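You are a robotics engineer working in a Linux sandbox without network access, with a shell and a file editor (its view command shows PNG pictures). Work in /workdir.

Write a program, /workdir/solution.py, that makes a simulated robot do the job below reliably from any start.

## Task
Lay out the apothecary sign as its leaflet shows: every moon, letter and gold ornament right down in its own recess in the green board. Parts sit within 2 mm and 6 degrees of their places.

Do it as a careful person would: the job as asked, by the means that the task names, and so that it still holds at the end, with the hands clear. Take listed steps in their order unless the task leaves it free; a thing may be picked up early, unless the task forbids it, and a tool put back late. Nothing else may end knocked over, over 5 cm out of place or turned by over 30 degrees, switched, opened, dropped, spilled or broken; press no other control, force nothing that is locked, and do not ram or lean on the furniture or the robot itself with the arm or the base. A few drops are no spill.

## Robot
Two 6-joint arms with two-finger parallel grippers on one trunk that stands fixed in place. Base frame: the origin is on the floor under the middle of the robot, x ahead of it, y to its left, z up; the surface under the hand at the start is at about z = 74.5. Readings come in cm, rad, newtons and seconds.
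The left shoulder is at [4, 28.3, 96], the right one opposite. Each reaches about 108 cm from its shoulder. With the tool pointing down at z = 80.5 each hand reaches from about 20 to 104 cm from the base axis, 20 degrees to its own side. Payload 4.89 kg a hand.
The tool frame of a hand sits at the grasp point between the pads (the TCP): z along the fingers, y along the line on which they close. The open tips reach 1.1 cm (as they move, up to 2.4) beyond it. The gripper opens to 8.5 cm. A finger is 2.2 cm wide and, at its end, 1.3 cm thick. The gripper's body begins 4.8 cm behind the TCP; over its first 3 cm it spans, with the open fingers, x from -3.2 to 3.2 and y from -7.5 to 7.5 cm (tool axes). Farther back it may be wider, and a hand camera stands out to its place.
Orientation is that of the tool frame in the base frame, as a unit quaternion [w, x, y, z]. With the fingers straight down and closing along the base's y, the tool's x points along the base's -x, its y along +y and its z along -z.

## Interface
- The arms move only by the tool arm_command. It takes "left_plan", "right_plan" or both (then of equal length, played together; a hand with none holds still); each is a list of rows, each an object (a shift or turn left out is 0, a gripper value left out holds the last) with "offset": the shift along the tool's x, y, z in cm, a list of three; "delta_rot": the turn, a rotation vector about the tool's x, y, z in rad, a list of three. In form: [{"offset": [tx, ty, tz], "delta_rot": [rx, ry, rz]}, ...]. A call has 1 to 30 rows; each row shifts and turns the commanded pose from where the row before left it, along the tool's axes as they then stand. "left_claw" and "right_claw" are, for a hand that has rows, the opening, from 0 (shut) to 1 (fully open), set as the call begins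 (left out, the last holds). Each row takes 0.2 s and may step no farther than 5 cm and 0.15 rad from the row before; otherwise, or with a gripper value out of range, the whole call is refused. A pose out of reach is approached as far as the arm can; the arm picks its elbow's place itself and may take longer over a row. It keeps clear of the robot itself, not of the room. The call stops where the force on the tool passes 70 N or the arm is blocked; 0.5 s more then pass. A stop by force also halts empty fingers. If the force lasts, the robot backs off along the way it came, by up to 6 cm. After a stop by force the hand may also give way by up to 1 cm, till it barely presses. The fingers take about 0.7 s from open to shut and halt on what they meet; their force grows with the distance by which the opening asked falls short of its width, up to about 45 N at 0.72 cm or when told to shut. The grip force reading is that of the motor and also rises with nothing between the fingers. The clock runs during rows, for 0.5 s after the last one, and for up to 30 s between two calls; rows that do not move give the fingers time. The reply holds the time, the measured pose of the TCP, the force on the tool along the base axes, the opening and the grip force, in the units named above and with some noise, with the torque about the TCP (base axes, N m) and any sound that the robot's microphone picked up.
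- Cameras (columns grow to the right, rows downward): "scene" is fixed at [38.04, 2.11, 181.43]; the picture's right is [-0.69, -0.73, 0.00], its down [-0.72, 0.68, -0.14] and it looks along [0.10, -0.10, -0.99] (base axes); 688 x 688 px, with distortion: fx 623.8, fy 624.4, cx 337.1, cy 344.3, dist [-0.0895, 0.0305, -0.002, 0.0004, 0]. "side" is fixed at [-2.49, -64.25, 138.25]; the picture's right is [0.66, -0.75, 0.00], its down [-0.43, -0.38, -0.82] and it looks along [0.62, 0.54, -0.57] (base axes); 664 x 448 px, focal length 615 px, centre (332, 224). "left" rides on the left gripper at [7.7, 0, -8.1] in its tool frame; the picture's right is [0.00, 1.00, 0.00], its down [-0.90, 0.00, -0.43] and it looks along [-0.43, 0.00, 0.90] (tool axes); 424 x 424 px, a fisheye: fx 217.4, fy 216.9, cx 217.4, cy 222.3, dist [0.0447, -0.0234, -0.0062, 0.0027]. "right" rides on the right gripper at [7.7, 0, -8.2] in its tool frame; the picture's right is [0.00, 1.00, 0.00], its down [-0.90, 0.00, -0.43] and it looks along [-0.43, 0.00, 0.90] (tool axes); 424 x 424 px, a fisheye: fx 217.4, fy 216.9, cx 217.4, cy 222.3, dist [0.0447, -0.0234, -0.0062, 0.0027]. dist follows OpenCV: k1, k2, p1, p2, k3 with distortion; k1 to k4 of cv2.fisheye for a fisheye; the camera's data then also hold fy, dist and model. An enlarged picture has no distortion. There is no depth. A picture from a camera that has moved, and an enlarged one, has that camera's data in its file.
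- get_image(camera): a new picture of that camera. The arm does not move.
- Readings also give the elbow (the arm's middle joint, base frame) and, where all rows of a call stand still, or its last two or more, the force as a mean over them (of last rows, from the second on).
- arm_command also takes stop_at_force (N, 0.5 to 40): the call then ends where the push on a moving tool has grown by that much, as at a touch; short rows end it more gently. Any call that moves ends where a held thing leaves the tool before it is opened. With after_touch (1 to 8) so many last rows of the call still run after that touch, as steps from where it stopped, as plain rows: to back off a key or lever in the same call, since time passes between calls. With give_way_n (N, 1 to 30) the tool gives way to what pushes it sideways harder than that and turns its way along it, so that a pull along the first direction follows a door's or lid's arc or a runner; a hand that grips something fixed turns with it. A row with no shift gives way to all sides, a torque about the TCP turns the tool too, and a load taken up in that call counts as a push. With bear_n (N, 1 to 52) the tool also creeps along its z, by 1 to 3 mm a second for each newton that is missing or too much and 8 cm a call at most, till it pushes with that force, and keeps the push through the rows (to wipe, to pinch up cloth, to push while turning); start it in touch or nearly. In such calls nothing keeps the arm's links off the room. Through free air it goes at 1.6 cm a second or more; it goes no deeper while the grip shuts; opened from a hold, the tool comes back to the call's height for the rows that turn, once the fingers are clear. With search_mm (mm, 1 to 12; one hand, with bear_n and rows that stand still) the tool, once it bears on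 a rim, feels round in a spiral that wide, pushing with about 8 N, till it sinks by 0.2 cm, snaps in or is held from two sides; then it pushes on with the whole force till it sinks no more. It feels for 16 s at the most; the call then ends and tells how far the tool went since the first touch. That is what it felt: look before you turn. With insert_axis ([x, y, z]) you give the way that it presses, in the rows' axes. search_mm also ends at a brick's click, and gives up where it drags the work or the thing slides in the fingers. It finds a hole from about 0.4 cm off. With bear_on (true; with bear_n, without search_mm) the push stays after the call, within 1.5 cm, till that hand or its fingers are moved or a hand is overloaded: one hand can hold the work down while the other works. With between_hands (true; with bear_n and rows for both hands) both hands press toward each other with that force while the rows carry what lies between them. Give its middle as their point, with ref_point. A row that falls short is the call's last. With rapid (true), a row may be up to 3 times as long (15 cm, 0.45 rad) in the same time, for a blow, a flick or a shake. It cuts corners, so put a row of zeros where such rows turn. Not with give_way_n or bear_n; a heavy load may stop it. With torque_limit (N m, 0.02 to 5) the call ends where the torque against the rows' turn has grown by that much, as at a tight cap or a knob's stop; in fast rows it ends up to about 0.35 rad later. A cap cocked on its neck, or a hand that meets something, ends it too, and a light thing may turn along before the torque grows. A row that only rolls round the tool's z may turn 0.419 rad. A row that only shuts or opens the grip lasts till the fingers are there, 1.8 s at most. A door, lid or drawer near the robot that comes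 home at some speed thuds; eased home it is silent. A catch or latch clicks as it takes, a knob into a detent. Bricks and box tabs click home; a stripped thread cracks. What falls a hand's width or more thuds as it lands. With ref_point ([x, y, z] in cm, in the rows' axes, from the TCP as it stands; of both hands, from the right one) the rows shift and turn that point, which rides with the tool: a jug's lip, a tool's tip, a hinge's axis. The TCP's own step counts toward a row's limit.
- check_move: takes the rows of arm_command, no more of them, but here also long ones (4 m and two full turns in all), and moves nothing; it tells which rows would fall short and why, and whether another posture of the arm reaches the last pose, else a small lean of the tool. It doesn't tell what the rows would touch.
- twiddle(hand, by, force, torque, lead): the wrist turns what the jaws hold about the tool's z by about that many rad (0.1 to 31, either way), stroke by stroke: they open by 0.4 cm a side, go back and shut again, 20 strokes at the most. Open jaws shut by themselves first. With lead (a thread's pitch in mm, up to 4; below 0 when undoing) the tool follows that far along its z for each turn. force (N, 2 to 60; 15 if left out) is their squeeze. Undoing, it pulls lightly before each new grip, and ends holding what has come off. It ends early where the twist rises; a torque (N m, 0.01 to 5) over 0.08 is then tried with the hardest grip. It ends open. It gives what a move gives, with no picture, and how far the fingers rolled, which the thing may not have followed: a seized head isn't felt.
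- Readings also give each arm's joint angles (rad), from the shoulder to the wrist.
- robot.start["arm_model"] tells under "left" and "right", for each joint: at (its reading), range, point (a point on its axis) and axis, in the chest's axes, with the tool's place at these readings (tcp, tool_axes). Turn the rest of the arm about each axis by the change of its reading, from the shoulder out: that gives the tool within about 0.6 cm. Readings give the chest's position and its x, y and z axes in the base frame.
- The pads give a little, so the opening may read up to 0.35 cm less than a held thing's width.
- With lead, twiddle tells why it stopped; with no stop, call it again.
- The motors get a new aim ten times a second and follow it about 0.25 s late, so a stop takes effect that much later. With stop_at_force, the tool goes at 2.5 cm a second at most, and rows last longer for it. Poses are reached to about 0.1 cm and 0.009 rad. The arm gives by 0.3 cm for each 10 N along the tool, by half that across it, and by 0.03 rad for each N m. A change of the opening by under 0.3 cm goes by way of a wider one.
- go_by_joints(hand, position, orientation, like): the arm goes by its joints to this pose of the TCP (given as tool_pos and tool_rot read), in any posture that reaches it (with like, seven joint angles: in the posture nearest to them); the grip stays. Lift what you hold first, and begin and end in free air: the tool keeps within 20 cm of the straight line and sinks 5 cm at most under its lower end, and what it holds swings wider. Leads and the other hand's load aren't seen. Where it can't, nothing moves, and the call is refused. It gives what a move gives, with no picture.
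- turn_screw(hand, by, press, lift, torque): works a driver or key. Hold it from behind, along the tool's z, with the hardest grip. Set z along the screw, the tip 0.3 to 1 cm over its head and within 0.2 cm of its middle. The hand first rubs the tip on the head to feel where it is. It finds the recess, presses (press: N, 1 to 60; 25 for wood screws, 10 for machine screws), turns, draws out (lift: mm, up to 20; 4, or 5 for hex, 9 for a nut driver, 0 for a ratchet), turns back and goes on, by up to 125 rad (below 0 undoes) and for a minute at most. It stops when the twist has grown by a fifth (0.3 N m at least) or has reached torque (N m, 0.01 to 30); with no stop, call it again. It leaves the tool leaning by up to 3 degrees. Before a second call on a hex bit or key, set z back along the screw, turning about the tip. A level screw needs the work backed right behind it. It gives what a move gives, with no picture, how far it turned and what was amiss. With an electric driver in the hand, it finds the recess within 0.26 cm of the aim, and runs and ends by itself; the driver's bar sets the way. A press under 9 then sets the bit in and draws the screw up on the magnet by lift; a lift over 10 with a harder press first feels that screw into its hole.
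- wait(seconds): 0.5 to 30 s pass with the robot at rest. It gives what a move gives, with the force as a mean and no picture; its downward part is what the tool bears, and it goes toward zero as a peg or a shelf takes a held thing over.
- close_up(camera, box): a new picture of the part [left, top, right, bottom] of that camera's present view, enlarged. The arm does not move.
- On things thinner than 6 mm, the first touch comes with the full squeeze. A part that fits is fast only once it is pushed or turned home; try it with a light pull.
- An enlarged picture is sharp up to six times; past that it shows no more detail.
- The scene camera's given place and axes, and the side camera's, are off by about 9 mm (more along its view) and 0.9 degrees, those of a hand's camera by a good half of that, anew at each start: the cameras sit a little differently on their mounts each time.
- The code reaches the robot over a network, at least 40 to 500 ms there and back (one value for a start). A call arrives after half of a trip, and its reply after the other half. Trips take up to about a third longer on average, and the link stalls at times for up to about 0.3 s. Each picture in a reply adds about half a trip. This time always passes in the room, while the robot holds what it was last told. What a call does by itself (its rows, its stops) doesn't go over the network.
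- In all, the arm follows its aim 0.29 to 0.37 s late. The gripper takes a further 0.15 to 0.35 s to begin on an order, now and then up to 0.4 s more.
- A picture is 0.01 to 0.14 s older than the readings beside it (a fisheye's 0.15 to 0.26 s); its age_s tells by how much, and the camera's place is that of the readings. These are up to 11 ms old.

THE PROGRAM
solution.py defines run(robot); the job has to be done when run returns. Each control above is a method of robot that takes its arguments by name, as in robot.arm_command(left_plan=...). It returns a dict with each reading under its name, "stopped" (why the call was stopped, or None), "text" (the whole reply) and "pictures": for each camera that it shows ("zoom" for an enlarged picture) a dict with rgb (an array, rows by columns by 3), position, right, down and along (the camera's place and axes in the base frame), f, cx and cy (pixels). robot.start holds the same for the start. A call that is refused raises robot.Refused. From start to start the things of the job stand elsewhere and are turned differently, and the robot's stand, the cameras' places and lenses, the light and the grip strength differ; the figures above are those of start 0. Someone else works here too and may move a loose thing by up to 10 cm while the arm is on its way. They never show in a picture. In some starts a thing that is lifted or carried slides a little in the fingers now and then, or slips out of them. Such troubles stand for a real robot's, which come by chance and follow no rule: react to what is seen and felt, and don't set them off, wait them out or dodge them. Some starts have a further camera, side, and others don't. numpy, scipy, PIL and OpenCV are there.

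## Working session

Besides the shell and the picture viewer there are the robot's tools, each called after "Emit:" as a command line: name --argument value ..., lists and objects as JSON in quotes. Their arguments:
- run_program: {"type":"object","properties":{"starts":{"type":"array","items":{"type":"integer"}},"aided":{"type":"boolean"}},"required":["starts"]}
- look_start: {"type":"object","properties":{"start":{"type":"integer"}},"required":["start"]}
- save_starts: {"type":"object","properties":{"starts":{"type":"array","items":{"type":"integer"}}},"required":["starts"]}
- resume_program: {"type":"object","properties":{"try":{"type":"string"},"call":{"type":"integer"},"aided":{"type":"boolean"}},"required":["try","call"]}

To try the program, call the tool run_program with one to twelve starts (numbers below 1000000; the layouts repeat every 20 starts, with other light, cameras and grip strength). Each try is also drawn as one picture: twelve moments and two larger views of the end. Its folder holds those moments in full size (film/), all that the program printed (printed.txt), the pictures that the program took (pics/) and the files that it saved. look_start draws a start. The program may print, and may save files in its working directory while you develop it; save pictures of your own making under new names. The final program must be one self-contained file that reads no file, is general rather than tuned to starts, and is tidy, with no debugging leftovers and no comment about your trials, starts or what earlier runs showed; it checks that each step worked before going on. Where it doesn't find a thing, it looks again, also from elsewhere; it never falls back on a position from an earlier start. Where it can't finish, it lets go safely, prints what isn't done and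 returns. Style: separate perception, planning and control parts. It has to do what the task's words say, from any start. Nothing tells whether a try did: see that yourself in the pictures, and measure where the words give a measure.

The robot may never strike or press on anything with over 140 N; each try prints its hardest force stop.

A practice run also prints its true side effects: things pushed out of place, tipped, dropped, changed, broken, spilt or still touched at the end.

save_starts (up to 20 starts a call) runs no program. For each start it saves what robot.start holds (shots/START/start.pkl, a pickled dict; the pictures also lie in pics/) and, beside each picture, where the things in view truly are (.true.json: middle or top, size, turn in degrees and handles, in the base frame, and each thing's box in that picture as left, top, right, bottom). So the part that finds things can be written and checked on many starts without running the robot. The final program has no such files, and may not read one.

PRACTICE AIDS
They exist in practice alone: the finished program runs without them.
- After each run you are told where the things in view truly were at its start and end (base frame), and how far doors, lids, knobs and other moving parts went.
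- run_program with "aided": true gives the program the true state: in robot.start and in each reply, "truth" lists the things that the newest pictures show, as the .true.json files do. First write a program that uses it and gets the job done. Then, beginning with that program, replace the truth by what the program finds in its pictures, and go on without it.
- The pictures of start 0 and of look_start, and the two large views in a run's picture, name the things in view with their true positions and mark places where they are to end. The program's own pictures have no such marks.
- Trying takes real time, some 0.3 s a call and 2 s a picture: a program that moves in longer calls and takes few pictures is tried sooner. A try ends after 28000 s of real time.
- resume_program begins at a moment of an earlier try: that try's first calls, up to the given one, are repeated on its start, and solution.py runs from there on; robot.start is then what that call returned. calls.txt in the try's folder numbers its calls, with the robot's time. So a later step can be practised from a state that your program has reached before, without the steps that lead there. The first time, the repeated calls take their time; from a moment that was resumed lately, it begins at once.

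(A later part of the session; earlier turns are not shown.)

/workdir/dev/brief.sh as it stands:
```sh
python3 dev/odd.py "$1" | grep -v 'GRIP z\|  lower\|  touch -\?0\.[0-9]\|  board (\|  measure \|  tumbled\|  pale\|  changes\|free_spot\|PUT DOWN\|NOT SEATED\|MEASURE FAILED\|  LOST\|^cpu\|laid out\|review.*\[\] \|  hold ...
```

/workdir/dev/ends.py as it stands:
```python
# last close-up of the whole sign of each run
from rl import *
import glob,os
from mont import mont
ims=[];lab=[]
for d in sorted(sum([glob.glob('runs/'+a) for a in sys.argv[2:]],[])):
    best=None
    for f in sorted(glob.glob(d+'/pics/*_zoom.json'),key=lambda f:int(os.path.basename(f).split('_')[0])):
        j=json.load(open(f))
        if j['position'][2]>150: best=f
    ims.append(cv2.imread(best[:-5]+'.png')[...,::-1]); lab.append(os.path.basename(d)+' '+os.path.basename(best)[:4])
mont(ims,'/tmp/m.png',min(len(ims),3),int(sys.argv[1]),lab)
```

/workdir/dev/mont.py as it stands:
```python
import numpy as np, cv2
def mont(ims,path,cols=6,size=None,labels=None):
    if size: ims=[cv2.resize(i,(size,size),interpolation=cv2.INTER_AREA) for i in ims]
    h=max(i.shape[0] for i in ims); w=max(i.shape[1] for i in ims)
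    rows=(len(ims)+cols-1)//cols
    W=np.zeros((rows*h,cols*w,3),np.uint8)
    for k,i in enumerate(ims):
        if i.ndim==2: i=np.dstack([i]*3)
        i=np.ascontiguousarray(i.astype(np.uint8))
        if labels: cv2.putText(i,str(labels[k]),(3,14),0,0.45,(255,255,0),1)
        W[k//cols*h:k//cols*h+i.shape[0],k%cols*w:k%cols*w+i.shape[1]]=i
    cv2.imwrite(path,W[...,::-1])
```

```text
 (60.61 2.51 75.09 y-89.4 t0.6) d [0.2 -0.0 0.0] l 0.89
[464]   seated
[466] find_board (56.30 2.59 75.85 y-90.3 t0.0) q0.87
[466] leaflet (76.00 1.67 74.48 y-89.8 t0.0)
[467] review (56.28 2.54 75.58 y-90.3 t0.0) [] 0.95/0.8 0.96/0.8 0.96/0.9 0.92/1.0 0.94/1.3 0.94/0.4 0.95/0.5 0.95/0.3 0.96/0.2 0.95/0.8 0.95/0.3 0.96/0.6 0.95/0.4 0.90/0.1 0.89/0.5 0.90/0.3 0.95/0.4
The sign is laid out.
cpu 63
.....................................................................................................................................................................................................................................................................................................................................................................................................................................................................................................................................................................................................................................................................................................................................................................................................................................................................................................................................................................................................................................................................................................................................................................................................................................................................................................................................................................................................................................................................................................................................................................................................................................................................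...............................................................................................................................................................................................................................................................................................................................................................................................................................................................................................................

start 407: the program ran to its end; ended at 857 s after 472 calls; force stops 0; side effects: none; picture: runs/037_start407/film.png
truly, at the start (base frame, cm): recessed sign board middle [57.1, -11.8, 75.2], turned 1.0 degrees; full moon middle [41.4, 29.8, 75.1], turned -77.0 degrees; gibbous moon middle [51.1, -41.0, 75.1], turned -44.0 degrees; half moon middle [40.9, -37.7, 75.1], turned -170.0 degrees; thick crescent moon middle [47.3, 6.6, 75.1], turned 53.0 degrees; crescent moon middle [51.5, -33.0, 75.1], turned -35.0 degrees; thin crescent moon middle [40.5, 6.4, 75.1], turned -88.0 degrees; sign letter a middle [70.5, 27.2, 75.1], turned -96.0 degrees; sign letter f middle [49.2, 13.1, 75.1], turned -48.0 degrees; sign letter a middle [49.2, -47.8, 75.1], turned -84.0 degrees; sign letter e middle [41.7, 15.4, 75.1], turned -81.0 degrees; sign letter r middle [50.9, 28.4, 75.1], turned -143.0 degrees; sign letter i middle [81.8, -41.6, 75.1], turned -172.0 degrees; sign letter e middle [72.8, -36.4, 75.1], turned 32.0 degrees; sign letter s middle [44.6, -31.7, 75.1], turned -102.0 degrees; gold scroll middle [60.8, -32.8, 75.2], turned 103.0 degrees
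truly, at the end (base frame, cm): recessed sign board middle [57.1, -11.8, 75.2], turned 1.0 degrees; full moon middle [44.3, -18.9, 75.7], turned -108.0 degrees; gibbous moon middle [49.0, -18.2, 75.7], turned 1.0 degrees; half moon middle [54.2, -17.8, 75.7], turned 0.0 degrees; thick crescent moon middle [59.4, -17.8, 75.7], turned 2.0 degrees; crescent moon middle [64.7, -17.9, 75.7], turned 2.0 degrees; thin crescent moon middle [69.8, -18.4, 75.7], turned 1.0 degrees; sign letter a middle [57.0, -7.4, 75.7], turned 2.0 degrees; sign letter f middle [47.4, -12.5, 75.7], turned 2.0 degrees; sign letter a middle [50.6, -12.5, 75.7], turned 0.0 degrees; sign letter e middle [54.0, -12.4, 75.7], turned 1.0 degrees; sign letter r middle [57.3, -12.3, 75.7], turned 2.0 degrees; sign letter i middle [60.1, -12.2, 75.7], turned -179.0 degrees; sign letter e middle [62.9, -12.1, 75.7], turned 1.0 degrees; sign letter s middle [67.0, -12.1, 75.7], turned 2.0 degrees; gold scroll middle [47.1, -6.5, 75.8], turned 2.0 degrees
A (56.95 -7.33 75.12 y1.7 t0.3) d [0.2 1.7 0.0] l 0.92
[468]   seated
[471] find_board (57.01 -11.72 75.84 y1.1 t0.0) q0.77
[471] leaflet (77.67 -7.33 74.52 y-90.7 t0.0)
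[472] review (57.01 -11.80 75.62 y1.1 t0.0) [] 0.96/0.8 0.96/0.8 0.97/0.1 0.93/0.7 0.95/0.2 0.95/0.8 0.92/0.1 0.95/0.2 0.95/1.1 0.95/1.0 0.96/0.3 0.96/0.6 0.94/0.2 0.75/0.9 0.62/2.8 0.88/0.6 0.94/0.8
The sign is laid out.
cpu 62
....................................................................................................................................................................................................................................................................................................................................................................................................................................................................................................................................................................................................................................................................................................................................................................................................................................................................................................................................................................................................................................................................................................................................................................................................................................................................................................................................................................................................................................................................................................................................................................................................................................................................................................................................................................................................................................................................................................................................................................................................................................................................................................................................................................................

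start 408: the program ran to its end; ended at 996 s after 522 calls; force stops 0; side effects: none; picture: runs/037_start408/film.png
truly, at the start (base frame, cm): recessed sign board middle [53.7, 1.5, 75.2], turned -90.0 degrees; full moon middle [43.4, 32.2, 75.1], turned -173.0 degrees; gibbous moon middle [34.7, -30.2, 75.1], turned -81.0 degrees; half moon middle [48.2, -34.3, 75.1], turned -124.0 degrees; thick crescent moon middle [34.6, 19.8, 75.1], turned 86.0 degrees; crescent moon middle [40.1, -22.2, 75.1], turned -91.0 degrees; thin crescent moon middle [50.1, 35.6, 75.1], turned 172.0 degrees; sign letter a middle [63.6, 41.0, 75.1], turned 70.0 degrees; sign letter f middle [38.0, 24.9, 75.1], turned 91.0 degrees; sign letter a middle [36.6, -38.9, 75.1], turned 58.0 degrees; sign letter e middle [42.5, 38.5, 75.1], turned -73.0 degrees; sign letter r middle [35.9, 41.7, 75.1], turned 142.0 degrees; sign letter i middle [56.6, -33.1, 75.1], turned -179.0 degrees; sign letter e middle [49.9, -23.5, 75.1], turned -46.0 degrees; sign letter s middle [35.5, -13.5, 75.1], turned 92.0 degrees; gold scroll middle [60.2, -22.6, 75.2], turned 162.0 degrees
truly, at the end (base frame, cm): recessed sign board middle [53.7, 1.5, 75.2], turned -90.0 degrees; full moon middle [47.1, 14.5, 75.7], turned 126.0 degrees; gibbous moon middle [47.5, 9.7, 75.7], turned -91.0 degrees; half moon middle [47.8, 4.5, 75.7], turned -90.0 degrees; thick crescent moon middle [47.7, -0.8, 75.7], turned -90.0 degrees; crescent moon middle [47.5, -6.0, 75.7], turned -90.0 degrees; thin crescent moon middle [46.9, -11.1, 75.7], turned -90.0 degrees; sign letter a middle [53.2, 7.9, 75.7], turned -91.0 degrees; sign letter f middle [53.3, 11.1, 75.7], turned -90.0 degrees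; sign letter a middle [58.0, 1.5, 75.7], turned -90.0 degrees; sign letter e middle [53.2, 4.6, 75.7], turned -90.0 degrees; sign letter r middle [53.2, 1.3, 75.7], turned -90.0 degrees; sign letter i middle [53.2, -1.7, 75.7], turned -91.0 degrees; sign letter e middle [53.2, -4.4, 75.7], turned -90.0 degrees; sign letter s middle [53.2, -8.4, 75.7], turned -90.0 degrees; gold scroll middle [59.1, 11.3, 75.8], turned -90.0 degrees
A (58.02 1.46 75.22 y-90.4 t0.6) d [0.5 0.8 1.0] l 0.91
[519]   seated
[521] find_board (53.59 1.34 76.17 y-90.7 t0.0) q0.79
[521] leaflet (73.67 3.67 74.52 y-90.7 t0.0)
[522] review (53.67 1.41 75.62 y-90.5 t0.0) [] 0.96/0.5 0.97/0.6 0.97/0.3 0.93/0.7 0.95/0.2 0.96/1.1 0.94/0.2 0.94/0.2 0.93/0.6 0.92/0.3 0.94/0.7 0.94/0.5 0.93/0.3 0.84/0.3 0.87/0.6 0.86/0.7 0.93/0.4
The sign is laid out.
cpu 72
............................................................................................................................................................................................................................................................................................................................................................................................................................................................................................................................................................................................................................................................................................................................................................................................................................................................................................................................................................................................................................................................................................................................................................................................................................................................................................................................................................................................................................................................................................................................................................................................................................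........................................................................................................................................................................................................................................................................................................................................................................................................................................................................................................................................................

start 412: the program ran to its end; ended at 866 s after 466 calls; force stops 0; side effects: none; picture: runs/037_start412/film.png
truly, at the start (base frame, cm): recessed sign board middle [66.2, 7.5, 75.2], turned -90.0 degrees; full moon middle [50.6, 48.1, 75.1], turned 114.0 degrees; gibbous moon middle [62.3, -25.6, 75.1], turned -38.0 degrees; half moon middle [53.2, -23.5, 75.1], turned -160.0 degrees; thick crescent moon middle [52.5, 30.8, 75.1], turned -179.0 degrees; crescent moon middle [59.4, -18.2, 75.1], turned -157.0 degrees; thin crescent moon middle [60.5, 34.8, 75.1], turned -93.0 degrees; sign letter a middle [65.8, 43.7, 75.1], turned 180.0 degrees; sign letter f middle [61.4, 29.5, 75.1], turned -90.0 degrees; sign letter a middle [52.7, -30.5, 75.1], turned -174.0 degrees; sign letter e middle [56.4, 42.2, 75.1], turned -80.0 degrees; sign letter r middle [53.5, 36.7, 75.1], turned -164.0 degrees; sign letter i middle [78.7, -23.9, 75.1], turned -18.0 degrees; sign letter e middle [65.8, -19.3, 75.1], turned -16.0 degrees; sign letter s middle [53.2, -13.9, 75.1], turned 94.0 degrees; gold scroll middle [78.7, -16.7, 75.2], turned -77.0 degrees
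truly, at the end (base frame, cm): recessed sign board middle [66.1, 7.5, 75.2], turned -90.0 degrees; full moon middle [59.4, 20.5, 75.7], turned -7.0 degrees; gibbous moon middle [59.9, 15.7, 75.7], turned -91.0 degrees; half moon middle [60.2, 10.5, 75.7], turned -90.0 degrees; thick crescent moon middle [60.1, 5.3, 75.7], turned -90.0 degrees; crescent moon middle [59.8, 0.1, 75.7], turned -89.0 degrees; thin crescent moon middle [59.4, -5.1, 75.7], turned -90.0 degrees; sign letter a middle [65.5, 14.0, 75.7], turned -90.0 degrees; sign letter f middle [65.5, 17.2, 75.7], turned -90.0 degrees; sign letter a middle [70.3, 7.6, 75.7], turned -90.0 degrees; sign letter e middle [65.5, 10.7, 75.7], turned -90.0 degrees; sign letter r middle [65.6, 7.3, 75.7], turned -90.0 degrees; sign letter i middle [65.6, 4.4, 75.7], turned 90.0 degrees; sign letter e middle [65.5, 1.7, 75.7], turned -90.0 degrees; sign letter s middle [65.6, -2.3, 75.7], turned -89.0 degrees; gold scroll middle [71.6, 17.3, 75.8], turned -91.0 degrees
(70.41 7.56 75.09 y-89.8 t0.6) d [-0.3 0.7 -0.1] l 0.92
[463]   seated
[465] find_board (66.11 7.53 75.93 y-90.2 t0.0) q0.84
[465] leaflet (88.00 6.67 74.50 y-91.7 t0.0)
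[466] review (66.15 7.50 75.60 y-90.1 t0.0) [] 0.96/0.5 0.97/0.8 0.96/0.4 0.93/0.3 0.94/1.2 0.93/0.3 0.94/0.8 0.91/1.0 0.89/0.1 0.95/0.5 0.92/1.0 0.91/0.8 0.91/0.4 0.89/0.5 0.90/0.5 0.95/0.8 0.93/1.0
The sign is laid out.
cpu 58
....................................................................................................................................................................................................................................................................................................................................................................................................................................................................................................................................................................................................................................................................................................................................................................................................................................................................................................................................................................................................................................................................................................................................................................................................................................................................................................................................................................................................................................................................................................................................................................................................................................................................................................................................................................................................................................................................................................................................................................................................................................................................................................................................................................................

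start 413: the program ran to its end; ended at 967 s after 484 calls; force stops 0; side effects: none; picture: runs/037_start413/film.png
truly, at the start (base frame, cm): recessed sign board middle [60.8, 3.3, 75.2], turned -90.0 degrees; full moon middle [41.5, 43.2, 75.1], turned -2.0 degrees; gibbous moon middle [51.2, -31.4, 75.1], turned 62.0 degrees; half moon middle [64.8, -37.0, 75.1], turned 114.0 degrees; thick crescent moon middle [40.7, 32.8, 75.1], turned 146.0 degrees; crescent moon middle [54.1, -23.2, 75.1], turned 173.0 degrees; thin crescent moon middle [54.9, 31.3, 75.1], turned -143.0 degrees; sign letter a middle [62.2, 41.1, 75.1], turned -105.0 degrees; sign letter f middle [50.7, 25.7, 75.1], turned -98.0 degrees; sign letter a middle [44.4, -39.0, 75.1], turned -178.0 degrees; sign letter e middle [49.0, 41.6, 75.1], turned -177.0 degrees; sign letter r middle [45.4, 24.8, 75.1], turned 0.0 degrees; sign letter i middle [63.2, -20.5, 75.1], turned -140.0 degrees; sign letter e middle [47.1, -25.1, 75.1], turned -112.0 degrees; sign letter s middle [41.1, -17.3, 75.1], turned -68.0 degrees; gold scroll middle [70.1, -24.0, 75.2], turned 102.0 degrees
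truly, at the end (base frame, cm): recessed sign board middle [60.8, 3.3, 75.2], turned -90.0 degrees; full moon middle [54.1, 16.3, 75.7], turned -125.0 degrees; gibbous moon middle [54.6, 11.5, 75.7], turned -89.0 degrees; half moon middle [55.0, 6.3, 75.7], turned -90.0 degrees; thick crescent moon middle [54.8, 1.0, 75.7], turned -90.0 degrees; crescent moon middle [54.6, -4.1, 75.7], turned -90.0 degrees; thin crescent moon middle [53.9, -9.3, 75.7], turned -91.0 degrees; sign letter a middle [60.4, 9.7, 75.7], turned -92.0 degrees; sign letter f middle [60.3, 13.0, 75.7], turned -90.0 degrees; sign letter a middle [65.1, 3.2, 75.7], turned -90.0 degrees; sign letter e middle [60.4, 6.4, 75.7], turned -91.0 degrees; sign letter r middle [60.3, 3.0, 75.7], turned -91.0 degrees; sign letter i middle [60.3, 0.1, 75.7], turned -90.0 degrees; sign letter e middle [60.3, -2.6, 75.7], turned -90.0 degrees; sign letter s middle [60.2, -6.5, 75.7], turned -90.0 degrees; gold scroll middle [66.3, 13.1, 75.8], turned -91.0 degrees
(65.12 3.13 75.05 y-89.8 t0.5) d [0.7 -0.7 -0.7] l 0.91
[481]   seated
[483] find_board (60.73 3.19 76.15 y-90.5 t0.0) q0.84
[483] leaflet (77.67 0.33 74.52 y-87.9 t0.0)
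[484] review (60.75 3.23 75.62 y-90.5 t0.0) [] 0.93/0.6 0.96/0.5 0.96/0.8 0.91/0.4 0.92/0.4 0.92/0.6 0.94/0.4 0.94/0.4 0.95/0.6 0.94/0.7 0.95/0.3 0.94/0.3 0.93/0.4 0.69/1.4 0.69/1.9 0.64/0.7 0.94/0.7
The sign is laid out.
cpu 97
....................................................................................................................................................................................................................................................................................................................................................................................................................................................................................................................................................................................................................................................................................................................................................................................................................................................................................................................................................................................................................................................................................................................................................................................................................................................................................................................................................................................................................................................................................................................................................................................................................................................................................................................................................................................................................................................................................................................................................................................................................................................................................................................................................................................

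start 414: the program ran to its end; ended at 1075 s after 514 calls; force stops 0; side effects: none; picture: runs/037_start414/film.png
truly, at the start (base frame, cm): recessed sign board middle [68.3, 6.2, 75.2], turned -102.0 degrees; full moon middle [52.3, 45.8, 75.1], turned -69.0 degrees; gibbous moon middle [49.0, -23.3, 75.1], turned 14.0 degrees; half moon middle [60.3, -32.7, 75.1], turned 177.0 degrees; thick crescent moon middle [52.6, 31.1, 75.1], turned -75.0 degrees; crescent moon middle [64.7, -18.3, 75.1], turned 72.0 degrees; thin crescent moon middle [61.9, 39.6, 75.1], turned 98.0 degrees; sign letter a middle [73.3, 45.2, 75.1], turned -152.0 degrees; sign letter f middle [60.2, 29.9, 75.1], turned -69.0 degrees; sign letter a middle [66.2, -34.4, 75.1], turned -77.0 degrees; sign letter e middle [60.8, 44.7, 75.1], turned -135.0 degrees; sign letter r middle [56.0, 36.0, 75.1], turned -101.0 degrees; sign letter i middle [74.1, -31.1, 75.1], turned -47.0 degrees; sign letter e middle [62.5, -26.5, 75.1], turned -94.0 degrees; sign letter s middle [56.6, -22.4, 75.1], turned -161.0 degrees; gold scroll middle [80.0, -19.3, 75.2], turned 88.0 degrees
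truly, at the end (base frame, cm): recessed sign board middle [68.4, 6.1, 75.2], turned -102.0 degrees; full moon middle [64.5, 20.2, 75.7], turned -23.0 degrees; gibbous moon middle [64.0, 15.4, 75.7], turned -103.0 degrees; half moon middle [63.2, 10.2, 75.7], turned -103.0 degrees; thick crescent moon middle [62.1, 5.1, 75.7], turned -101.0 degrees; crescent moon middle [60.8, 0.2, 75.7], turned -102.0 degrees; thin crescent moon middle [59.3, -4.8, 75.7], turned -105.0 degrees; sign letter a middle [69.3, 12.6, 75.7], turned -101.0 degrees; sign letter f middle [69.9, 15.7, 75.7], turned -101.0 degrees; sign letter a middle [72.7, 5.2, 75.7], turned -103.0 degrees; sign letter e middle [68.6, 9.3, 75.7], turned -101.0 degrees; sign letter r middle [67.9, 6.0, 75.7], turned -102.0 degrees; sign letter i middle [67.3, 3.1, 75.7], turned 78.0 degrees; sign letter e middle [66.8, 0.4, 75.7], turned -102.0 degrees; sign letter s middle [65.9, -3.4, 75.7], turned -101.0 degrees; gold scroll middle [75.7, 14.6, 75.8], turned -102.0 degrees
27 12.69 75.16 y-101.0 t1.0) d [-0.2 1.4 0.1] l 0.92
[511]   seated
[513] find_board (68.43 6.13 75.83 y-102.1 t0.0) q0.86
[513] leaflet (87.67 7.67 74.55 y-90.7 t0.0)
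[514] review (68.42 6.11 75.65 y-102.1 t0.0) [] 0.95/0.6 0.96/0.2 0.97/0.4 0.90/0.8 0.92/1.3 0.94/0.9 0.93/0.5 0.95/0.4 0.94/0.3 0.95/0.6 0.95/0.7 0.95/0.5 0.95/0.3 0.93/0.2 0.89/0.7 0.91/0.4 0.95/0.6
The sign is laid out.
cpu 109
....................................................................................................................................................................................................................................................................................................................................................................................................................................................................................................................................................................................................................................................................................................................................................................................................................................................................................................................................................................................................................................................................................................................................................................................................................................................................................................................................................................................................................................................................................................................................................................................................................................................................................................................................................................................................................................................................................................................................................................................................................................................................................................................................................................................

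start 418: the program ran to its end; ended at 1017 s after 440 calls; force stops 0; side effects: none; picture: runs/037_start418/film.png
truly, at the start (base frame, cm): recessed sign board middle [61.2, -7.5, 75.2], turned -90.0 degrees; full moon middle [48.7, 27.2, 75.1], turned -88.0 degrees; gibbous moon middle [49.4, -33.0, 75.1], turned -77.0 degrees; half moon middle [51.0, -42.7, 75.1], turned 153.0 degrees; thick crescent moon middle [46.4, 13.5, 75.1], turned -85.0 degrees; crescent moon middle [68.3, -34.9, 75.1], turned -24.0 degrees; thin crescent moon middle [63.6, 24.0, 75.1], turned 95.0 degrees; sign letter a middle [53.9, 21.0, 75.1], turned -130.0 degrees; sign letter f middle [62.6, 17.8, 75.1], turned -88.0 degrees; sign letter a middle [44.4, -44.2, 75.1], turned 128.0 degrees; sign letter e middle [57.1, 30.4, 75.1], turned 85.0 degrees; sign letter r middle [47.3, 21.3, 75.1], turned 118.0 degrees; sign letter i middle [71.1, -41.7, 75.1], turned 44.0 degrees; sign letter e middle [60.2, -42.2, 75.1], turned -120.0 degrees; sign letter s middle [43.6, -25.9, 75.1], turned -75.0 degrees; gold scroll middle [76.3, -33.5, 75.2], turned 165.0 degrees
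truly, at the end (base frame, cm): recessed sign board middle [61.2, -7.5, 75.2], turned -90.0 degrees; full moon middle [54.4, 5.5, 75.7], turned -120.0 degrees; gibbous moon middle [55.1, 0.7, 75.7], turned -90.0 degrees; half moon middle [55.2, -4.5, 75.7], turned -89.0 degrees; thick crescent moon middle [55.2, -9.7, 75.7], turned -90.0 degrees; crescent moon middle [54.9, -14.9, 75.7], turned -91.0 degrees; thin crescent moon middle [54.3, -20.0, 75.7], turned -89.0 degrees; sign letter a middle [60.7, -1.0, 75.7], turned -90.0 degrees; sign letter f middle [60.7, 2.2, 75.7], turned -90.0 degrees; sign letter a middle [65.5, -7.5, 75.7], turned -90.0 degrees; sign letter e middle [60.7, -4.4, 75.7], turned -90.0 degrees; sign letter r middle [60.7, -7.8, 75.7], turned -90.0 degrees; sign letter i middle [60.7, -10.6, 75.7], turned 90.0 degrees; sign letter e middle [60.7, -13.4, 75.7], turned -90.0 degrees; sign letter s middle [60.7, -17.3, 75.7], turned -89.0 degrees; gold scroll middle [66.7, 2.4, 75.8], turned -90.0 degrees
5.50 -7.46 75.17 y-89.9 t0.4) d [0.4 0.8 0.2] l 0.90
[436]   seated
[439] find_board (61.19 -7.49 75.95 y-90.4 t0.0) q0.85
[439] leaflet (83.33 -6.00 74.55 y-91.7 t0.0)
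[440] review (61.16 -7.52 75.65 y-90.2 t0.0) [] 0.94/0.8 0.95/0.5 0.93/0.7 0.90/1.2 0.92/1.0 0.94/0.7 0.93/0.7 0.94/0.5 0.97/0.2 0.96/0.4 0.96/0.3 0.97/0.5 0.95/0.5 0.92/0.3 0.90/0.8 0.93/0.6 0.94/0.4
The sign is laid out.
cpu 60
....................................................................................................................................................................................................................................................................................................................................................................................................................................................................................................................................................................................................................................................................................................................................................................................................................................................................................................................................................................................................................................................................................................................................................................................................................................................................................................................................................................................................................................................................................................................................................................................................................................................................................................................................................................................................................................................................................................................................................................................................................................................................................................................................................................................

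start 419: the program ran to its end; ended at 993 s after 494 calls; force stops 0; side effects: none; picture: runs/037_start419/film.png
truly, at the start (base frame, cm): recessed sign board middle [60.1, 14.0, 75.2], turned -89.0 degrees; full moon middle [40.7, 52.4, 75.1], turned 167.0 degrees; gibbous moon middle [42.8, -17.6, 75.1], turned -63.0 degrees; half moon middle [63.4, -17.1, 75.1], turned 21.0 degrees; thick crescent moon middle [41.7, 28.2, 75.1], turned -66.0 degrees; crescent moon middle [42.0, -8.1, 75.1], turned 138.0 degrees; thin crescent moon middle [57.6, 37.8, 75.1], turned -90.0 degrees; sign letter a middle [62.1, 48.7, 75.1], turned -121.0 degrees; sign letter f middle [49.2, 37.3, 75.1], turned -113.0 degrees; sign letter a middle [45.4, -25.6, 75.1], turned 72.0 degrees; sign letter e middle [52.6, 52.1, 75.1], turned -129.0 degrees; sign letter r middle [42.0, 39.8, 75.1], turned 17.0 degrees; sign letter i middle [52.1, -12.6, 75.1], turned -173.0 degrees; sign letter e middle [51.3, -19.5, 75.1], turned -93.0 degrees; sign letter s middle [59.2, -8.5, 75.1], turned -98.0 degrees; gold scroll middle [73.0, -22.4, 75.2], turned -99.0 degrees
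truly, at the end (base frame, cm): recessed sign board middle [59.9, 14.0, 75.2], turned -89.0 degrees; full moon middle [53.0, 26.8, 75.7], turned 46.0 degrees; gibbous moon middle [53.6, 22.0, 75.7], turned -89.0 degrees; half moon middle [53.8, 16.9, 75.7], turned -89.0 degrees; thick crescent moon middle [54.0, 11.7, 75.7], turned -89.0 degrees; crescent moon middle [53.7, 6.5, 75.7], turned -89.0 degrees; thin crescent moon middle [53.2, 1.3, 75.7], turned -89.0 degrees; sign letter a middle [59.3, 20.5, 75.7], turned -89.0 degrees; sign letter f middle [59.2, 23.7, 75.7], turned -90.0 degrees; sign letter a middle [64.2, 14.0, 75.7], turned -89.0 degrees; sign letter e middle [59.3, 17.1, 75.7], turned -89.0 degrees; sign letter r middle [59.4, 13.8, 75.7], turned -88.0 degrees; sign letter i middle [59.4, 10.8, 75.7], turned 91.0 degrees; sign letter e middle [59.5, 8.1, 75.7], turned -89.0 degrees; sign letter s middle [59.5, 4.2, 75.7], turned -89.0 degrees; gold scroll middle [65.2, 23.8, 75.8], turned -89.0 degrees
.15 11.68 75.04 y-88.9 t3.9) d [1.5 -0.0 -0.9] l 0.84
[491]   seated
[493] find_board (59.92 14.03 75.84 y-89.4 t0.0) q0.88
[493] leaflet (77.00 8.33 74.54 y-89.8 t0.0)
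[494] review (59.92 13.99 75.64 y-89.4 t0.0) [] 0.91/1.0 0.93/0.6 0.94/0.5 0.85/1.1 0.85/0.7 0.91/0.6 0.93/0.6 0.94/0.3 0.92/0.5 0.94/0.3 0.91/0.4 0.91/0.8 0.94/0.6 0.92/0.4 0.88/0.4 0.92/0.5 0.89/0.3
The sign is laid out.
cpu 63
....................................................................................................................................................................................................................................................................................................................................................................................................................................................................................................................................................................................................................................................................................................................................................................................................................................................................................................................................................................................................................................................................................................................................................................................................................................................................................................................................................................................................................................................................................................................................................................................................................................................................................................................................................................................................................................................................................................................................................................................................................................................................................................................................................................................

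start 427: the program ran to its end; ended at 825 s after 411 calls; force stops 0; side effects: none; picture: runs/037_start427/film.png
truly, at the start (base frame, cm): recessed sign board middle [57.1, -11.8, 75.2], turned 1.0 degrees; full moon middle [41.4, 29.8, 75.1], turned -77.0 degrees; gibbous moon middle [51.1, -41.0, 75.1], turned -44.0 degrees; half moon middle [40.9, -37.7, 75.1], turned -170.0 degrees; thick crescent moon middle [47.3, 6.6, 75.1], turned 53.0 degrees; crescent moon middle [51.5, -33.0, 75.1], turned -35.0 degrees; thin crescent moon middle [40.5, 6.4, 75.1], turned -88.0 degrees; sign letter a middle [70.5, 27.2, 75.1], turned -96.0 degrees; sign letter f middle [49.2, 13.1, 75.1], turned -48.0 degrees; sign letter a middle [49.2, -47.8, 75.1], turned -84.0 degrees; sign letter e middle [41.7, 15.4, 75.1], turned -81.0 degrees; sign letter r middle [50.9, 28.4, 75.1], turned -143.0 degrees; sign letter i middle [81.8, -41.6, 75.1], turned -172.0 degrees; sign letter e middle [72.8, -36.4, 75.1], turned 32.0 degrees; sign letter s middle [44.6, -31.7, 75.1], turned -102.0 degrees; gold scroll middle [60.8, -32.8, 75.2], turned 103.0 degrees
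truly, at the end (base frame, cm): recessed sign board middle [57.1, -11.8, 75.2], turned 2.0 degrees; full moon middle [44.2, -18.9, 75.7], turned -106.0 degrees; gibbous moon middle [49.1, -18.2, 75.7], turned 1.0 degrees; half moon middle [54.3, -17.9, 75.7], turned 2.0 degrees; thick crescent moon middle [59.5, -17.7, 75.7], turned 1.0 degrees; crescent moon middle [64.7, -17.8, 75.7], turned 2.0 degrees; thin crescent moon middle [69.9, -18.2, 75.7], turned 2.0 degrees; sign letter a middle [57.0, -7.5, 75.7], turned 2.0 degrees; sign letter f middle [47.4, -12.6, 75.7], turned 2.0 degrees; sign letter a middle [50.6, -12.5, 75.7], turned 1.0 degrees; sign letter e middle [54.1, -12.4, 75.7], turned 1.0 degrees; sign letter r middle [57.3, -12.3, 75.7], turned 2.0 degrees; sign letter i middle [60.2, -12.2, 75.7], turned -179.0 degrees; sign letter e middle [62.9, -12.1, 75.7], turned 2.0 degrees; sign letter s middle [66.9, -12.0, 75.7], turned 1.0 degrees; gold scroll middle [47.1, -6.5, 75.8], turned 2.0 degrees
1.0 0.7 -0.3] l 0.76
[407]   touch -0.3 [-0.4 0.5 2.7]
[408]   seated
[410] find_board (57.09 -11.78 75.89 y1.4 t0.0) q0.78
[410] leaflet (77.67 -7.67 74.54 y-89.8 t0.0)
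[411] review (57.12 -11.85 75.64 y1.3 t0.0) [] 0.97/0.6 0.97/0.2 0.97/0.9 0.90/0.6 0.94/0.7 0.95/0.2 0.92/0.7 0.93/0.2 0.92/1.1 0.87/0.4 0.95/0.7 0.92/0.4 0.89/0.7 0.91/0.5 0.80/0.8 0.75/1.4 0.89/0.2
The sign is laid out.
cpu 61
....................................................................................................................................................................................................................................................................................................................................................................................................................................................................................................................................................................................................................................................................................................................................................................................................................................................................................................................................................................................................................................................................................................................................................................................................................................................................................................................................................................................................................................................................................................................................................................................................................................................................................................................................................................................................................................................................................................................................................................................................................................................................................................................................................................................

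start 434: the program ran to its end; ended at 1151 s after 466 calls; force stops 0; side effects: none; picture: runs/037_start434/film.png
truly, at the start (base frame, cm): recessed sign board middle [68.3, 6.2, 75.2], turned -102.0 degrees; full moon middle [52.3, 45.8, 75.1], turned -69.0 degrees; gibbous moon middle [49.0, -23.3, 75.1], turned 14.0 degrees; half moon middle [60.3, -32.7, 75.1], turned 177.0 degrees; thick crescent moon middle [52.6, 31.1, 75.1], turned -75.0 degrees; crescent moon middle [64.7, -18.3, 75.1], turned 72.0 degrees; thin crescent moon middle [61.9, 39.6, 75.1], turned 98.0 degrees; sign letter a middle [73.3, 45.2, 75.1], turned -152.0 degrees; sign letter f middle [60.2, 29.9, 75.1], turned -69.0 degrees; sign letter a middle [66.2, -34.4, 75.1], turned -77.0 degrees; sign letter e middle [60.8, 44.7, 75.1], turned -135.0 degrees; sign letter r middle [56.0, 36.0, 75.1], turned -101.0 degrees; sign letter i middle [74.1, -31.1, 75.1], turned -47.0 degrees; sign letter e middle [62.5, -26.5, 75.1], turned -94.0 degrees; sign letter s middle [56.6, -22.4, 75.1], turned -161.0 degrees; gold scroll middle [80.0, -19.3, 75.2], turned 88.0 degrees
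truly, at the end (base frame, cm): recessed sign board middle [68.1, 6.2, 75.2], turned -102.0 degrees; full moon middle [64.3, 20.2, 75.7], turned -21.0 degrees; gibbous moon middle [63.8, 15.5, 75.7], turned -102.0 degrees; half moon middle [62.9, 10.3, 75.7], turned -102.0 degrees; thick crescent moon middle [61.8, 5.3, 75.7], turned -102.0 degrees; crescent moon middle [60.5, 0.2, 75.7], turned -102.0 degrees; thin crescent moon middle [58.9, -4.7, 75.7], turned -103.0 degrees; sign letter a middle [69.0, 12.7, 75.7], turned -102.0 degrees; sign letter f middle [69.7, 15.7, 75.7], turned -102.0 degrees; sign letter a middle [72.3, 5.3, 75.7], turned -102.0 degrees; sign letter e middle [68.3, 9.3, 75.7], turned -102.0 degrees; sign letter r middle [67.6, 6.0, 75.7], turned -102.0 degrees; sign letter i middle [67.0, 3.3, 75.7], turned 78.0 degrees; sign letter e middle [66.4, 0.5, 75.7], turned -102.0 degrees; sign letter s middle [65.6, -3.3, 75.7], turned -102.0 degrees; gold scroll middle [75.5, 14.6, 75.8], turned -103.0 degrees
2.26 5.33 75.15 y-101.6 t0.3) d [-0.4 0.7 0.1] l 0.90
[463]   seated
[465] find_board (68.14 6.08 76.06 y-102.1 t0.0) q0.82
[465] leaflet (87.33 7.67 74.53 y-90.7 t0.0)
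[466] review (68.10 6.16 75.63 y-102.1 t0.0) [] 0.93/0.4 0.95/0.1 0.95/0.7 0.92/0.5 0.91/0.3 0.94/0.3 0.93/0.4 0.91/0.3 0.90/0.5 0.93/0.5 0.90/0.4 0.95/0.7 0.66/1.8 0.65/0.6 0.69/1.3 0.93/0.6 0.94/0.6
The sign is laid out.
cpu 79
....................................................................................................................................................................................................................................................................................................................................................................................................................................................................................................................................................................................................................................................................................................................................................................................................................................................................................................................................................................................................................................................................................................................................................................................................................................................................................................................................................................................................................................................................................................................................................................................................................................................................................................................................................................................................................................................................................................................................................................................................................................................................................................................................................................................
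```

```bash
cd /workdir; python3 dev/ends.py 330 '037_*'; dev/brief.sh '037_*' | grep -v "gains\| calib " | cut -c1-170
```

```text
== runs/037_start400
[350]   INSERT FAILED
[432]   SLID hold (0.30 0.57 -2.83 y145.9 t0.3) l0.31 d [0.0 0.0] 0.0 w 3.38 25.4
[432]   INSERT FAILED
[492] review (61.27 -7.54 75.64 y-90.1 t0.0) ['letter A'] min l 0.55 max d 1.7
== runs/037_start401
[292]   EXAMINE False left letter E [66.86 13.73 74.52] (66.86 13.73 74.52 y-91.4 t0.0)
[309]   LOCATE True left letter E (66.86 13.73 74.52 y-91.4 t0.0) -> (65.01 7.57 75.65 y-94.3 t0.6)
[441] review (64.82 -2.52 75.62 y-91.4 t0.0) ['thick crescent'] min l 0.60 max d 1.5
== runs/037_start404
[110]   PICK FAILED w 2.01
[112]   LOCATE True left thin crescent (57.28 32.22 74.48 y-13.3 t0.0) -> (54.48 37.77 74.48 y-28.4 t0.0)
[360]   SLID hold (-0.17 -0.02 -2.96 y4.3 t0.1) l0.82 d [-2.0 0.8] 0.2 w 4.7 26.3
[360]   INSERT FAILED
[428]   SLID hold (0.28 -0.83 -3.05 y32.4 t0.1) l0.86 d [0.7 -2.3] -2.0 w 3.22 18.4
[428]   INSERT FAILED
[460] review (56.28 2.54 75.58 y-90.3 t0.0) ['letter A'] min l 0.89 max d 1.3
== runs/037_start407
[464] review (57.01 -11.80 75.62 y1.1 t0.0) ['letter A'] min l 0.64 max d 2.7
== runs/037_start408
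[52]   STOP slip (52.96 4.50 80.24 y-0.1 t0.2)
[72]   LOCATE True right half moon (52.05 -3.43 74.52 y-90.3 t0.0) -> (52.73 -0.26 75.64 y-93.2 t0.6)
[93] PLAN gibbous moon (34.62 -30.25 74.52 y-80.6 t0.0) right g(-0.00 0.62 2.82 y90.0 t17.2) w3.30 o4.30 m0.24 s-4.23 ASIDE
[298] PLAN letter R (35.85 41.70 74.52 y141.9 t0.0) left g(-0.10 -0.05 2.89 y-90.0 t17.2) w2.40 o3.40 m0.28 s-4.16 ASIDE
[361]   INSERT FAILED
[408] PLAN letter A (36.57 -38.91 74.52 y57.8 t0.0) right g(0.62 0.00 2.82 y0.0 t17.2) w3.30 o4.30 m0.40 s-4.08 ASIDE
[515] review (53.67 1.41 75.62 y-90.5 t0.0) ['letter A'] min l 0.85 max d 1.1
== runs/037_start412
[454] review (66.15 7.50 75.60 y-90.1 t0.0) ['thick crescent', 'letter A'] min l 0.88 max d 1.2
== runs/037_start413
[74]   STOP slip (54.60 11.47 80.17 y179.8 t0.4)
[95]   EXAMINE False left gibbous moon [49.08 11.44 74.52] (49.08 11.44 74.52 y-90.6 t0.0)
[112]   LOCATE True left gibbous moon (49.08 11.44 74.52 y-90.6 t0.0) -> (54.10 11.45 75.41 y-83.9 t9.4)
[312]   MOVE MISSED (60.29 2.90 78.70 y-90.6 t0.1) (60.27 2.87 78.78 y-90.6 t0.4)
[312]   INSERT FAILED
[477] review (60.75 3.23 75.62 y-90.5 t0.0) ['letter A'] min l 0.63 max d 1.9
== runs/037_start414
[44] SURVEY 17 [('scroll', 0.79), (' crest', 0.75)]
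[104] PLAN thin crescent (61.88 39.72 74.55 y98.4 t0.0) left g(-0.11 0.00 2.99 y-90.0 t0.0) w0.98 o1.98 m0.72 s-3.90 ASIDE
[110]   PICK FAILED w 2.0
[112]   LOCATE True left thin crescent (61.88 39.72 74.55 y98.4 t0.0) -> (62.80 34.34 74.55 y74.1 t0.0)
[273]   SLID hold (-0.29 0.04 -2.87 y-179.2 t0.2) l0.53 d [-2.7 0.3] 1.1 w 3.33 33.5
[273]   INSERT FAILED
[373]   STOP slip (72.87 0.97 80.59 y-100.3 t0.3)
[393]   EXAMINE False left gold crest [75.1   8.9  74.55] (75.10 8.90 74.55 y-96.2 t0.0)
[410]   LOCATE True left gold crest (75.10 8.90 74.55 y-96.2 t0.0) -> (73.46 3.00 76.12 y-122.7 t13.5)
[410] PLAN gold crest (73.46 3.00 76.12 y-122.7 t13.5) right g(-0.30 0.12 2.71 y176.0 t9.5) w4.81 o6.41 m0.67 s-4.48 ASIDE
[446] PLAN left gold scroll (80.01 -19.29 74.55 y87.2 t0.0) right g(-0.06 0.63 2.86 y-146.0 t0.0) w3.43 o4.43 m0.78 s-4.04 ASIDE
[507] review (68.42 6.11 75.65 y-102.1 t0.0) ['letter A'] min l 0.90 max d 1.3
== runs/037_start418
[432] review (61.16 -7.52 75.65 y-90.2 t0.0) ['letter A'] min l 0.90 max d 1.2
== runs/037_start419
[44] SURVEY 17 [('scroll', 0.8)]
[264]   SLID hold (-0.32 0.07 -2.75 y-0.2 t0.3) l0.30 d [-1.9 0.8] -0.1 w 3.3 32.1
[264]   INSERT FAILED
[381]   STOP slip (49.64 -13.33 80.44 y20.0 t0.2)
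[387]   LOCATE True right letter A (47.22 -21.71 74.54 y130.0 t0.0) -> (46.82 -21.24 74.54 y91.1 t0.0)
[473]   MOVE MISSED (66.38 4.35 78.66 y57.4 t0.3) (66.42 4.37 78.94 y57.2 t0.2)
[473]   INSERT FAILED
[487] review (59.92 13.99 75.64 y-89.4 t0.0) ['thick crescent'] min l 0.85 max d 1.1
== runs/037_start427
== runs/037_start434
[44] SURVEY 17 [('s moon', 0.79)]
[115] PLAN thin crescent (61.83 39.64 74.53 y98.3 t0.0) left g(-0.11 0.00 2.99 y-90.0 t0.0) w0.98 o1.98 m0.72 s-3.89 ASIDE
[455] review (68.10 6.16 75.63 y-102.1 t0.0) ['thick crescent', 'letter A'] min l 0.65 max d 1.8
```

View /tmp/m.png

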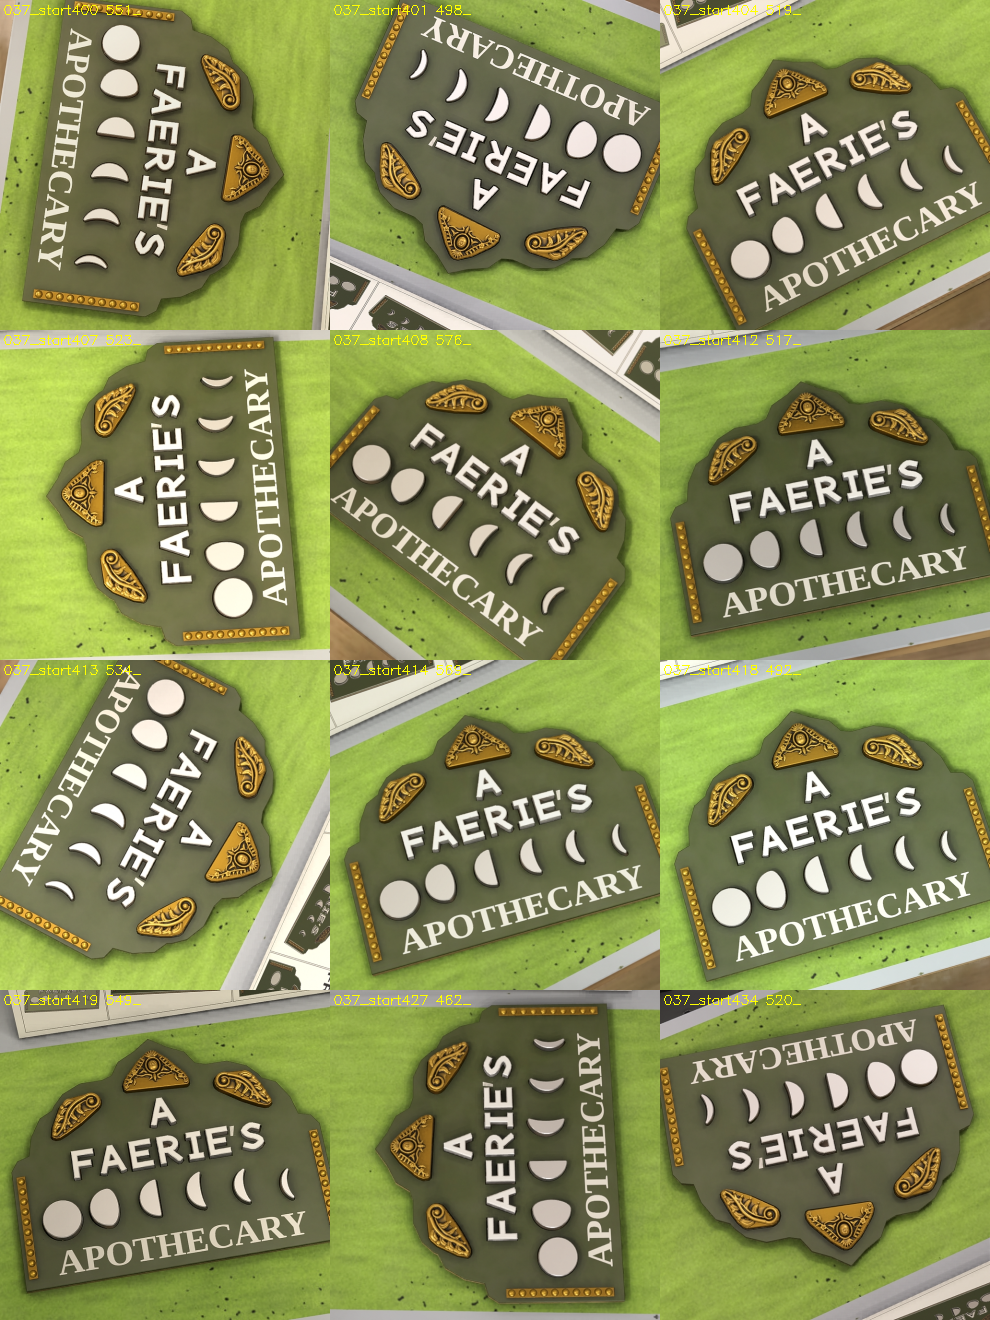

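```bash
cd /workdir; w(){ echo "== $1"; awk -F'[][]' "\$2>=$2 && \$2<=$3" runs/$1/printed.txt | cut -c1-170; }; w 037_start400 318 375; w 037_start408 330 385; w 037_start413 298 330; w 037_start419 455 485; w 037_start401 262 293
```

```text
== 037_start400
[320]   measure left letter E (60.85 -4.51 75.07 y-89.8 t0.7) d [0.5 -0.4 -0.7] l 0.95
[320]   seated
[322] PLAN letter F (60.22 13.94 74.54 y-80.8 t0.0) left g(-0.90 0.00 2.88 y0.0 t0.0) w3.30 o4.30 m0.51 s-0.98 
[329]   board (61.33 -7.58 75.64 y-89.8 t0.0) q0.85 n163 d [-0.1 -0.3]
[331]   hold (0.94 0.01 -2.86 y-0.9 t0.2) l0.39 d [-0.2 -0.0] -1.2 w 3.32 25.5
[333]   lower 12 [0.7 -0.1] short 1.4 [-0.1 1.3 2.8]
[335]   hold (0.93 0.01 -2.86 y-0.7 t0.2) l0.61 d [-0.1 -0.0] 0.2 w 3.32 25.3
[337]   lower 12 [0.3 -0.8] short 1.2 [0.2 -0.0 2.3]
[339]   hold (0.76 -0.04 -2.86 y-2.2 t0.2) l0.28 d [-1.7 -0.5] -1.5 w 3.32 25.9
[341]   lower 12 [0.5 0.3] short 4.0 [-4.8 4.3 9.7]
[343]   hold (0.78 -0.02 -2.86 y-2.8 t0.2) l0.37 d [0.2 0.2] -0.6 w 3.32 25.4
[345]   lower 12 [0.7 -0.1] short 3.8 [-2.2 2.0 8.8]
[347]   hold (0.70 -0.03 -2.86 y1.4 t0.2) l0.38 d [-0.8 -0.1] 4.2 w 3.32 25.2
[349]   lower 12 [0.3 -0.3] short 4.3 [-3.0 2.4 13.2]
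[350]   INSERT FAILED
[350]   free_spot (55.99 15.80 77.10 y-91.2 t0.2)
[356]   PUT DOWN
[358] PLAN letter F (55.96 14.82 74.54 y-92.3 t0.0) left g(-0.90 0.00 2.88 y180.0 t0.0) w3.30 o4.30 m0.51 s-1.27 
[365]   board (61.27 -7.54 75.64 y-90.0 t0.0) q0.81 n168 d [-0.5 0.5]
[367]   hold (-0.85 0.05 -2.92 y179.9 t0.0) l0.64 d [-0.2 0.5] -0.1 w 3.3 20.5
[369]   lower 12 [0.3 0.3] short -0.4 [-0.9 -0.3 0.6]
[370]   lower 12 [0.3 0.3] short -0.2 [-0.2 -0.1 -0.3]
[375]   measure left letter F (60.82 2.21 75.16 y-90.0 t0.7) d [0.6 0.4 0.2] l 0.94
[375]   seated
== 037_start408
[336]   board (53.67 1.39 75.62 y-90.4 t0.0) q0.82 n255 d [-0.2 0.1]
[338]   hold (0.67 0.02 -2.86 y-0.1 t0.0) l0.21 d [-1.0 0.2] 0.1 w 3.28 39.2
[340]   lower 12 [0.2 0.7] short 0.3 [-0.5 0.4 1.4]
[341]   lower 12 [0.3 0.7] short 2.0 [-1.2 1.1 4.7]
[343]   hold (0.67 0.02 -2.86 y0.0 t0.0) l0.34 d [0.0 0.0] 0.1 w 3.28 39.4
[345]   lower 12 [-0.1 0.1] short 0.4 [-0.3 0.4 1.9]
[346]   lower 12 [0.0 0.1] short 2.1 [-0.4 0.8 5.3]
[348]   hold (0.65 0.02 -2.86 y1.4 t0.0) l0.36 d [-0.2 -0.1] 1.4 w 3.28 39.0
[350]   lower 12 [0.0 0.2] short 0.1 [-0.1 0.0 0.1]
[351]   lower 12 [0.1 0.2] short 1.8 [-1.1 1.0 5.1]
[353]   hold (0.67 0.02 -2.86 y0.4 t0.0) l0.32 d [0.2 0.0] -1.1 w 3.28 39.7
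[355]   lower 12 [0.0 -0.4] short 0.2 [0.7 0.3 2.1]
[357]   hold (0.65 0.02 -2.86 y1.0 t0.0) l0.35 d [-0.2 -0.0] 0.6 w 3.28 39.6
[359]   lower 12 [-0.1 -0.1] short 0.3 [0.2 -0.0 -0.1]
[360]   lower 12 [0.2 -0.1] short 1.8 [-1.0 0.8 5.0]
[361]   INSERT FAILED
[361]   free_spot (42.33 38.83 77.08 y-91.4 t0.0)
[367]   PUT DOWN
[369] PLAN letter E (42.36 38.12 74.52 y-91.6 t0.0) left g(-0.75 0.00 2.88 y180.0 t0.0) w3.30 o4.30 m0.79 s-1.40 
[376]   board (53.58 1.43 75.62 y-90.4 t0.0) q0.80 n242 d [-1.0 0.4]
[378]   hold (-0.73 0.03 -2.86 y179.7 t0.3) l0.58 d [-0.1 0.4] -0.2 w 3.24 39.1
[380]   lower 12 [0.1 -0.1] short 0.7 [-0.1 0.1 0.0]
[381]   lower 12 [0.3 -0.0] short 0.1 [0.1 -0.2 -0.2]
== 037_start413
[298]   measure right letter I (60.16 0.11 75.08 y89.6 t0.8) d [-0.2 -0.0 -0.5] l 0.93
[298]   seated
[301] PLAN letter R (45.32 24.74 74.52 y-0.0 t0.0) left g(-0.15 0.00 2.88 y0.0 t0.0) w3.30 o4.17 m0.75 s-0.55 
[308]   board (60.72 3.18 75.62 y-90.4 t0.0) q0.79 n295 d [0.1 -0.6]
[310]   hold (-0.02 -0.07 -2.83 y0.2 t0.1) l0.35 d [-1.2 -0.7] 0.3 w 3.3 20.8
[312]   MOVE MISSED (60.29 2.90 78.70 y-90.6 t0.1) (60.27 2.87 78.78 y-90.6 t0.4)
[312]   INSERT FAILED
[312]   free_spot (43.90 25.38 77.05 y-90.6 t0.1)
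[318]   PUT DOWN
[320] PLAN letter R (43.89 25.31 74.52 y-90.1 t0.0) left g(0.00 0.00 2.88 y180.0 t0.0) w3.30 o4.30 m0.76 s-0.86 
[327]   board (60.72 3.23 75.62 y-90.5 t0.0) q0.80 n287 d [0.1 0.5]
[329]   hold (0.06 0.04 -2.82 y-180.0 t0.2) l0.65 d [-0.1 0.4] 0.3 w 3.29 21.6
== 037_start419
[457]   touch -0.3 [0.1 -0.2 0.7]
[458]   seated
[461] PLAN right gold scroll (64.69 39.14 74.54 y-172.3 t0.0) left g(0.09 0.67 2.85 y146.0 t0.0) w3.52 o4.52 m0.66 s-0.73 
[468]   board (60.00 14.05 75.64 y-89.5 t0.0) q0.87 n89 d [-0.1 -0.0]
[471]   hold (-0.49 0.66 -2.78 y-146.9 t0.3) l0.94 d [-0.1 0.5] -1.1 w 3.43 30.3
[473]   MOVE MISSED (66.38 4.35 78.66 y57.4 t0.3) (66.42 4.37 78.94 y57.2 t0.2)
[473]   INSERT FAILED
[473]   free_spot (65.43 39.71 77.01 y57.4 t0.3)
[475]   LOST
[475]   PUT DOWN
[480]   measure left right gold scroll (65.54 4.26 75.19 y-89.5 t4.1) d [0.7 0.7 6.5] l 0.81
[483]   touch -0.3 [-1.1 0.9 4.5]
[484]   seated
== 037_start401
[262]   GRIP z-aim 0.8 -> 0.1 w 3.63 [0.1 0.1 -0.1]
[266]   measure left letter R (64.26 -2.70 75.09 y-91.9 t1.0) d [0.2 0.7 -0.3] l 0.90
[266]   seated
[268] PLAN letter E (71.12 30.45 74.52 y-127.2 t0.0) left g(-0.75 0.00 2.88 y180.0 t0.0) w3.30 o4.30 m0.79 s-1.49 
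[276]   LOST
[280]   MEASURE FAILED left letter E (66.86 13.73 74.52 y-91.4 t0.0) d [0.0 0.0 0.0] l -0.57
[292]   tumbled letter E 6 [66.86 13.73 75.82] (65.69 11.48 75.44 y-57.1 t61.5) -0.03 (67.55 14.35 72.84 y156.2 t71.9) -0.05 (67.74 13.55 74.54 y-9.7 t85.8) -0.07
[292]   pale (63.99 15.50 77.85 y106.3 t85.1) 0.34 (67.72 13.02 77.76 y162.7 t75.1) 0.34
[292]   EXAMINE False left letter E [66.86 13.73 74.52] (66.86 13.73 74.52 y-91.4 t0.0)
```

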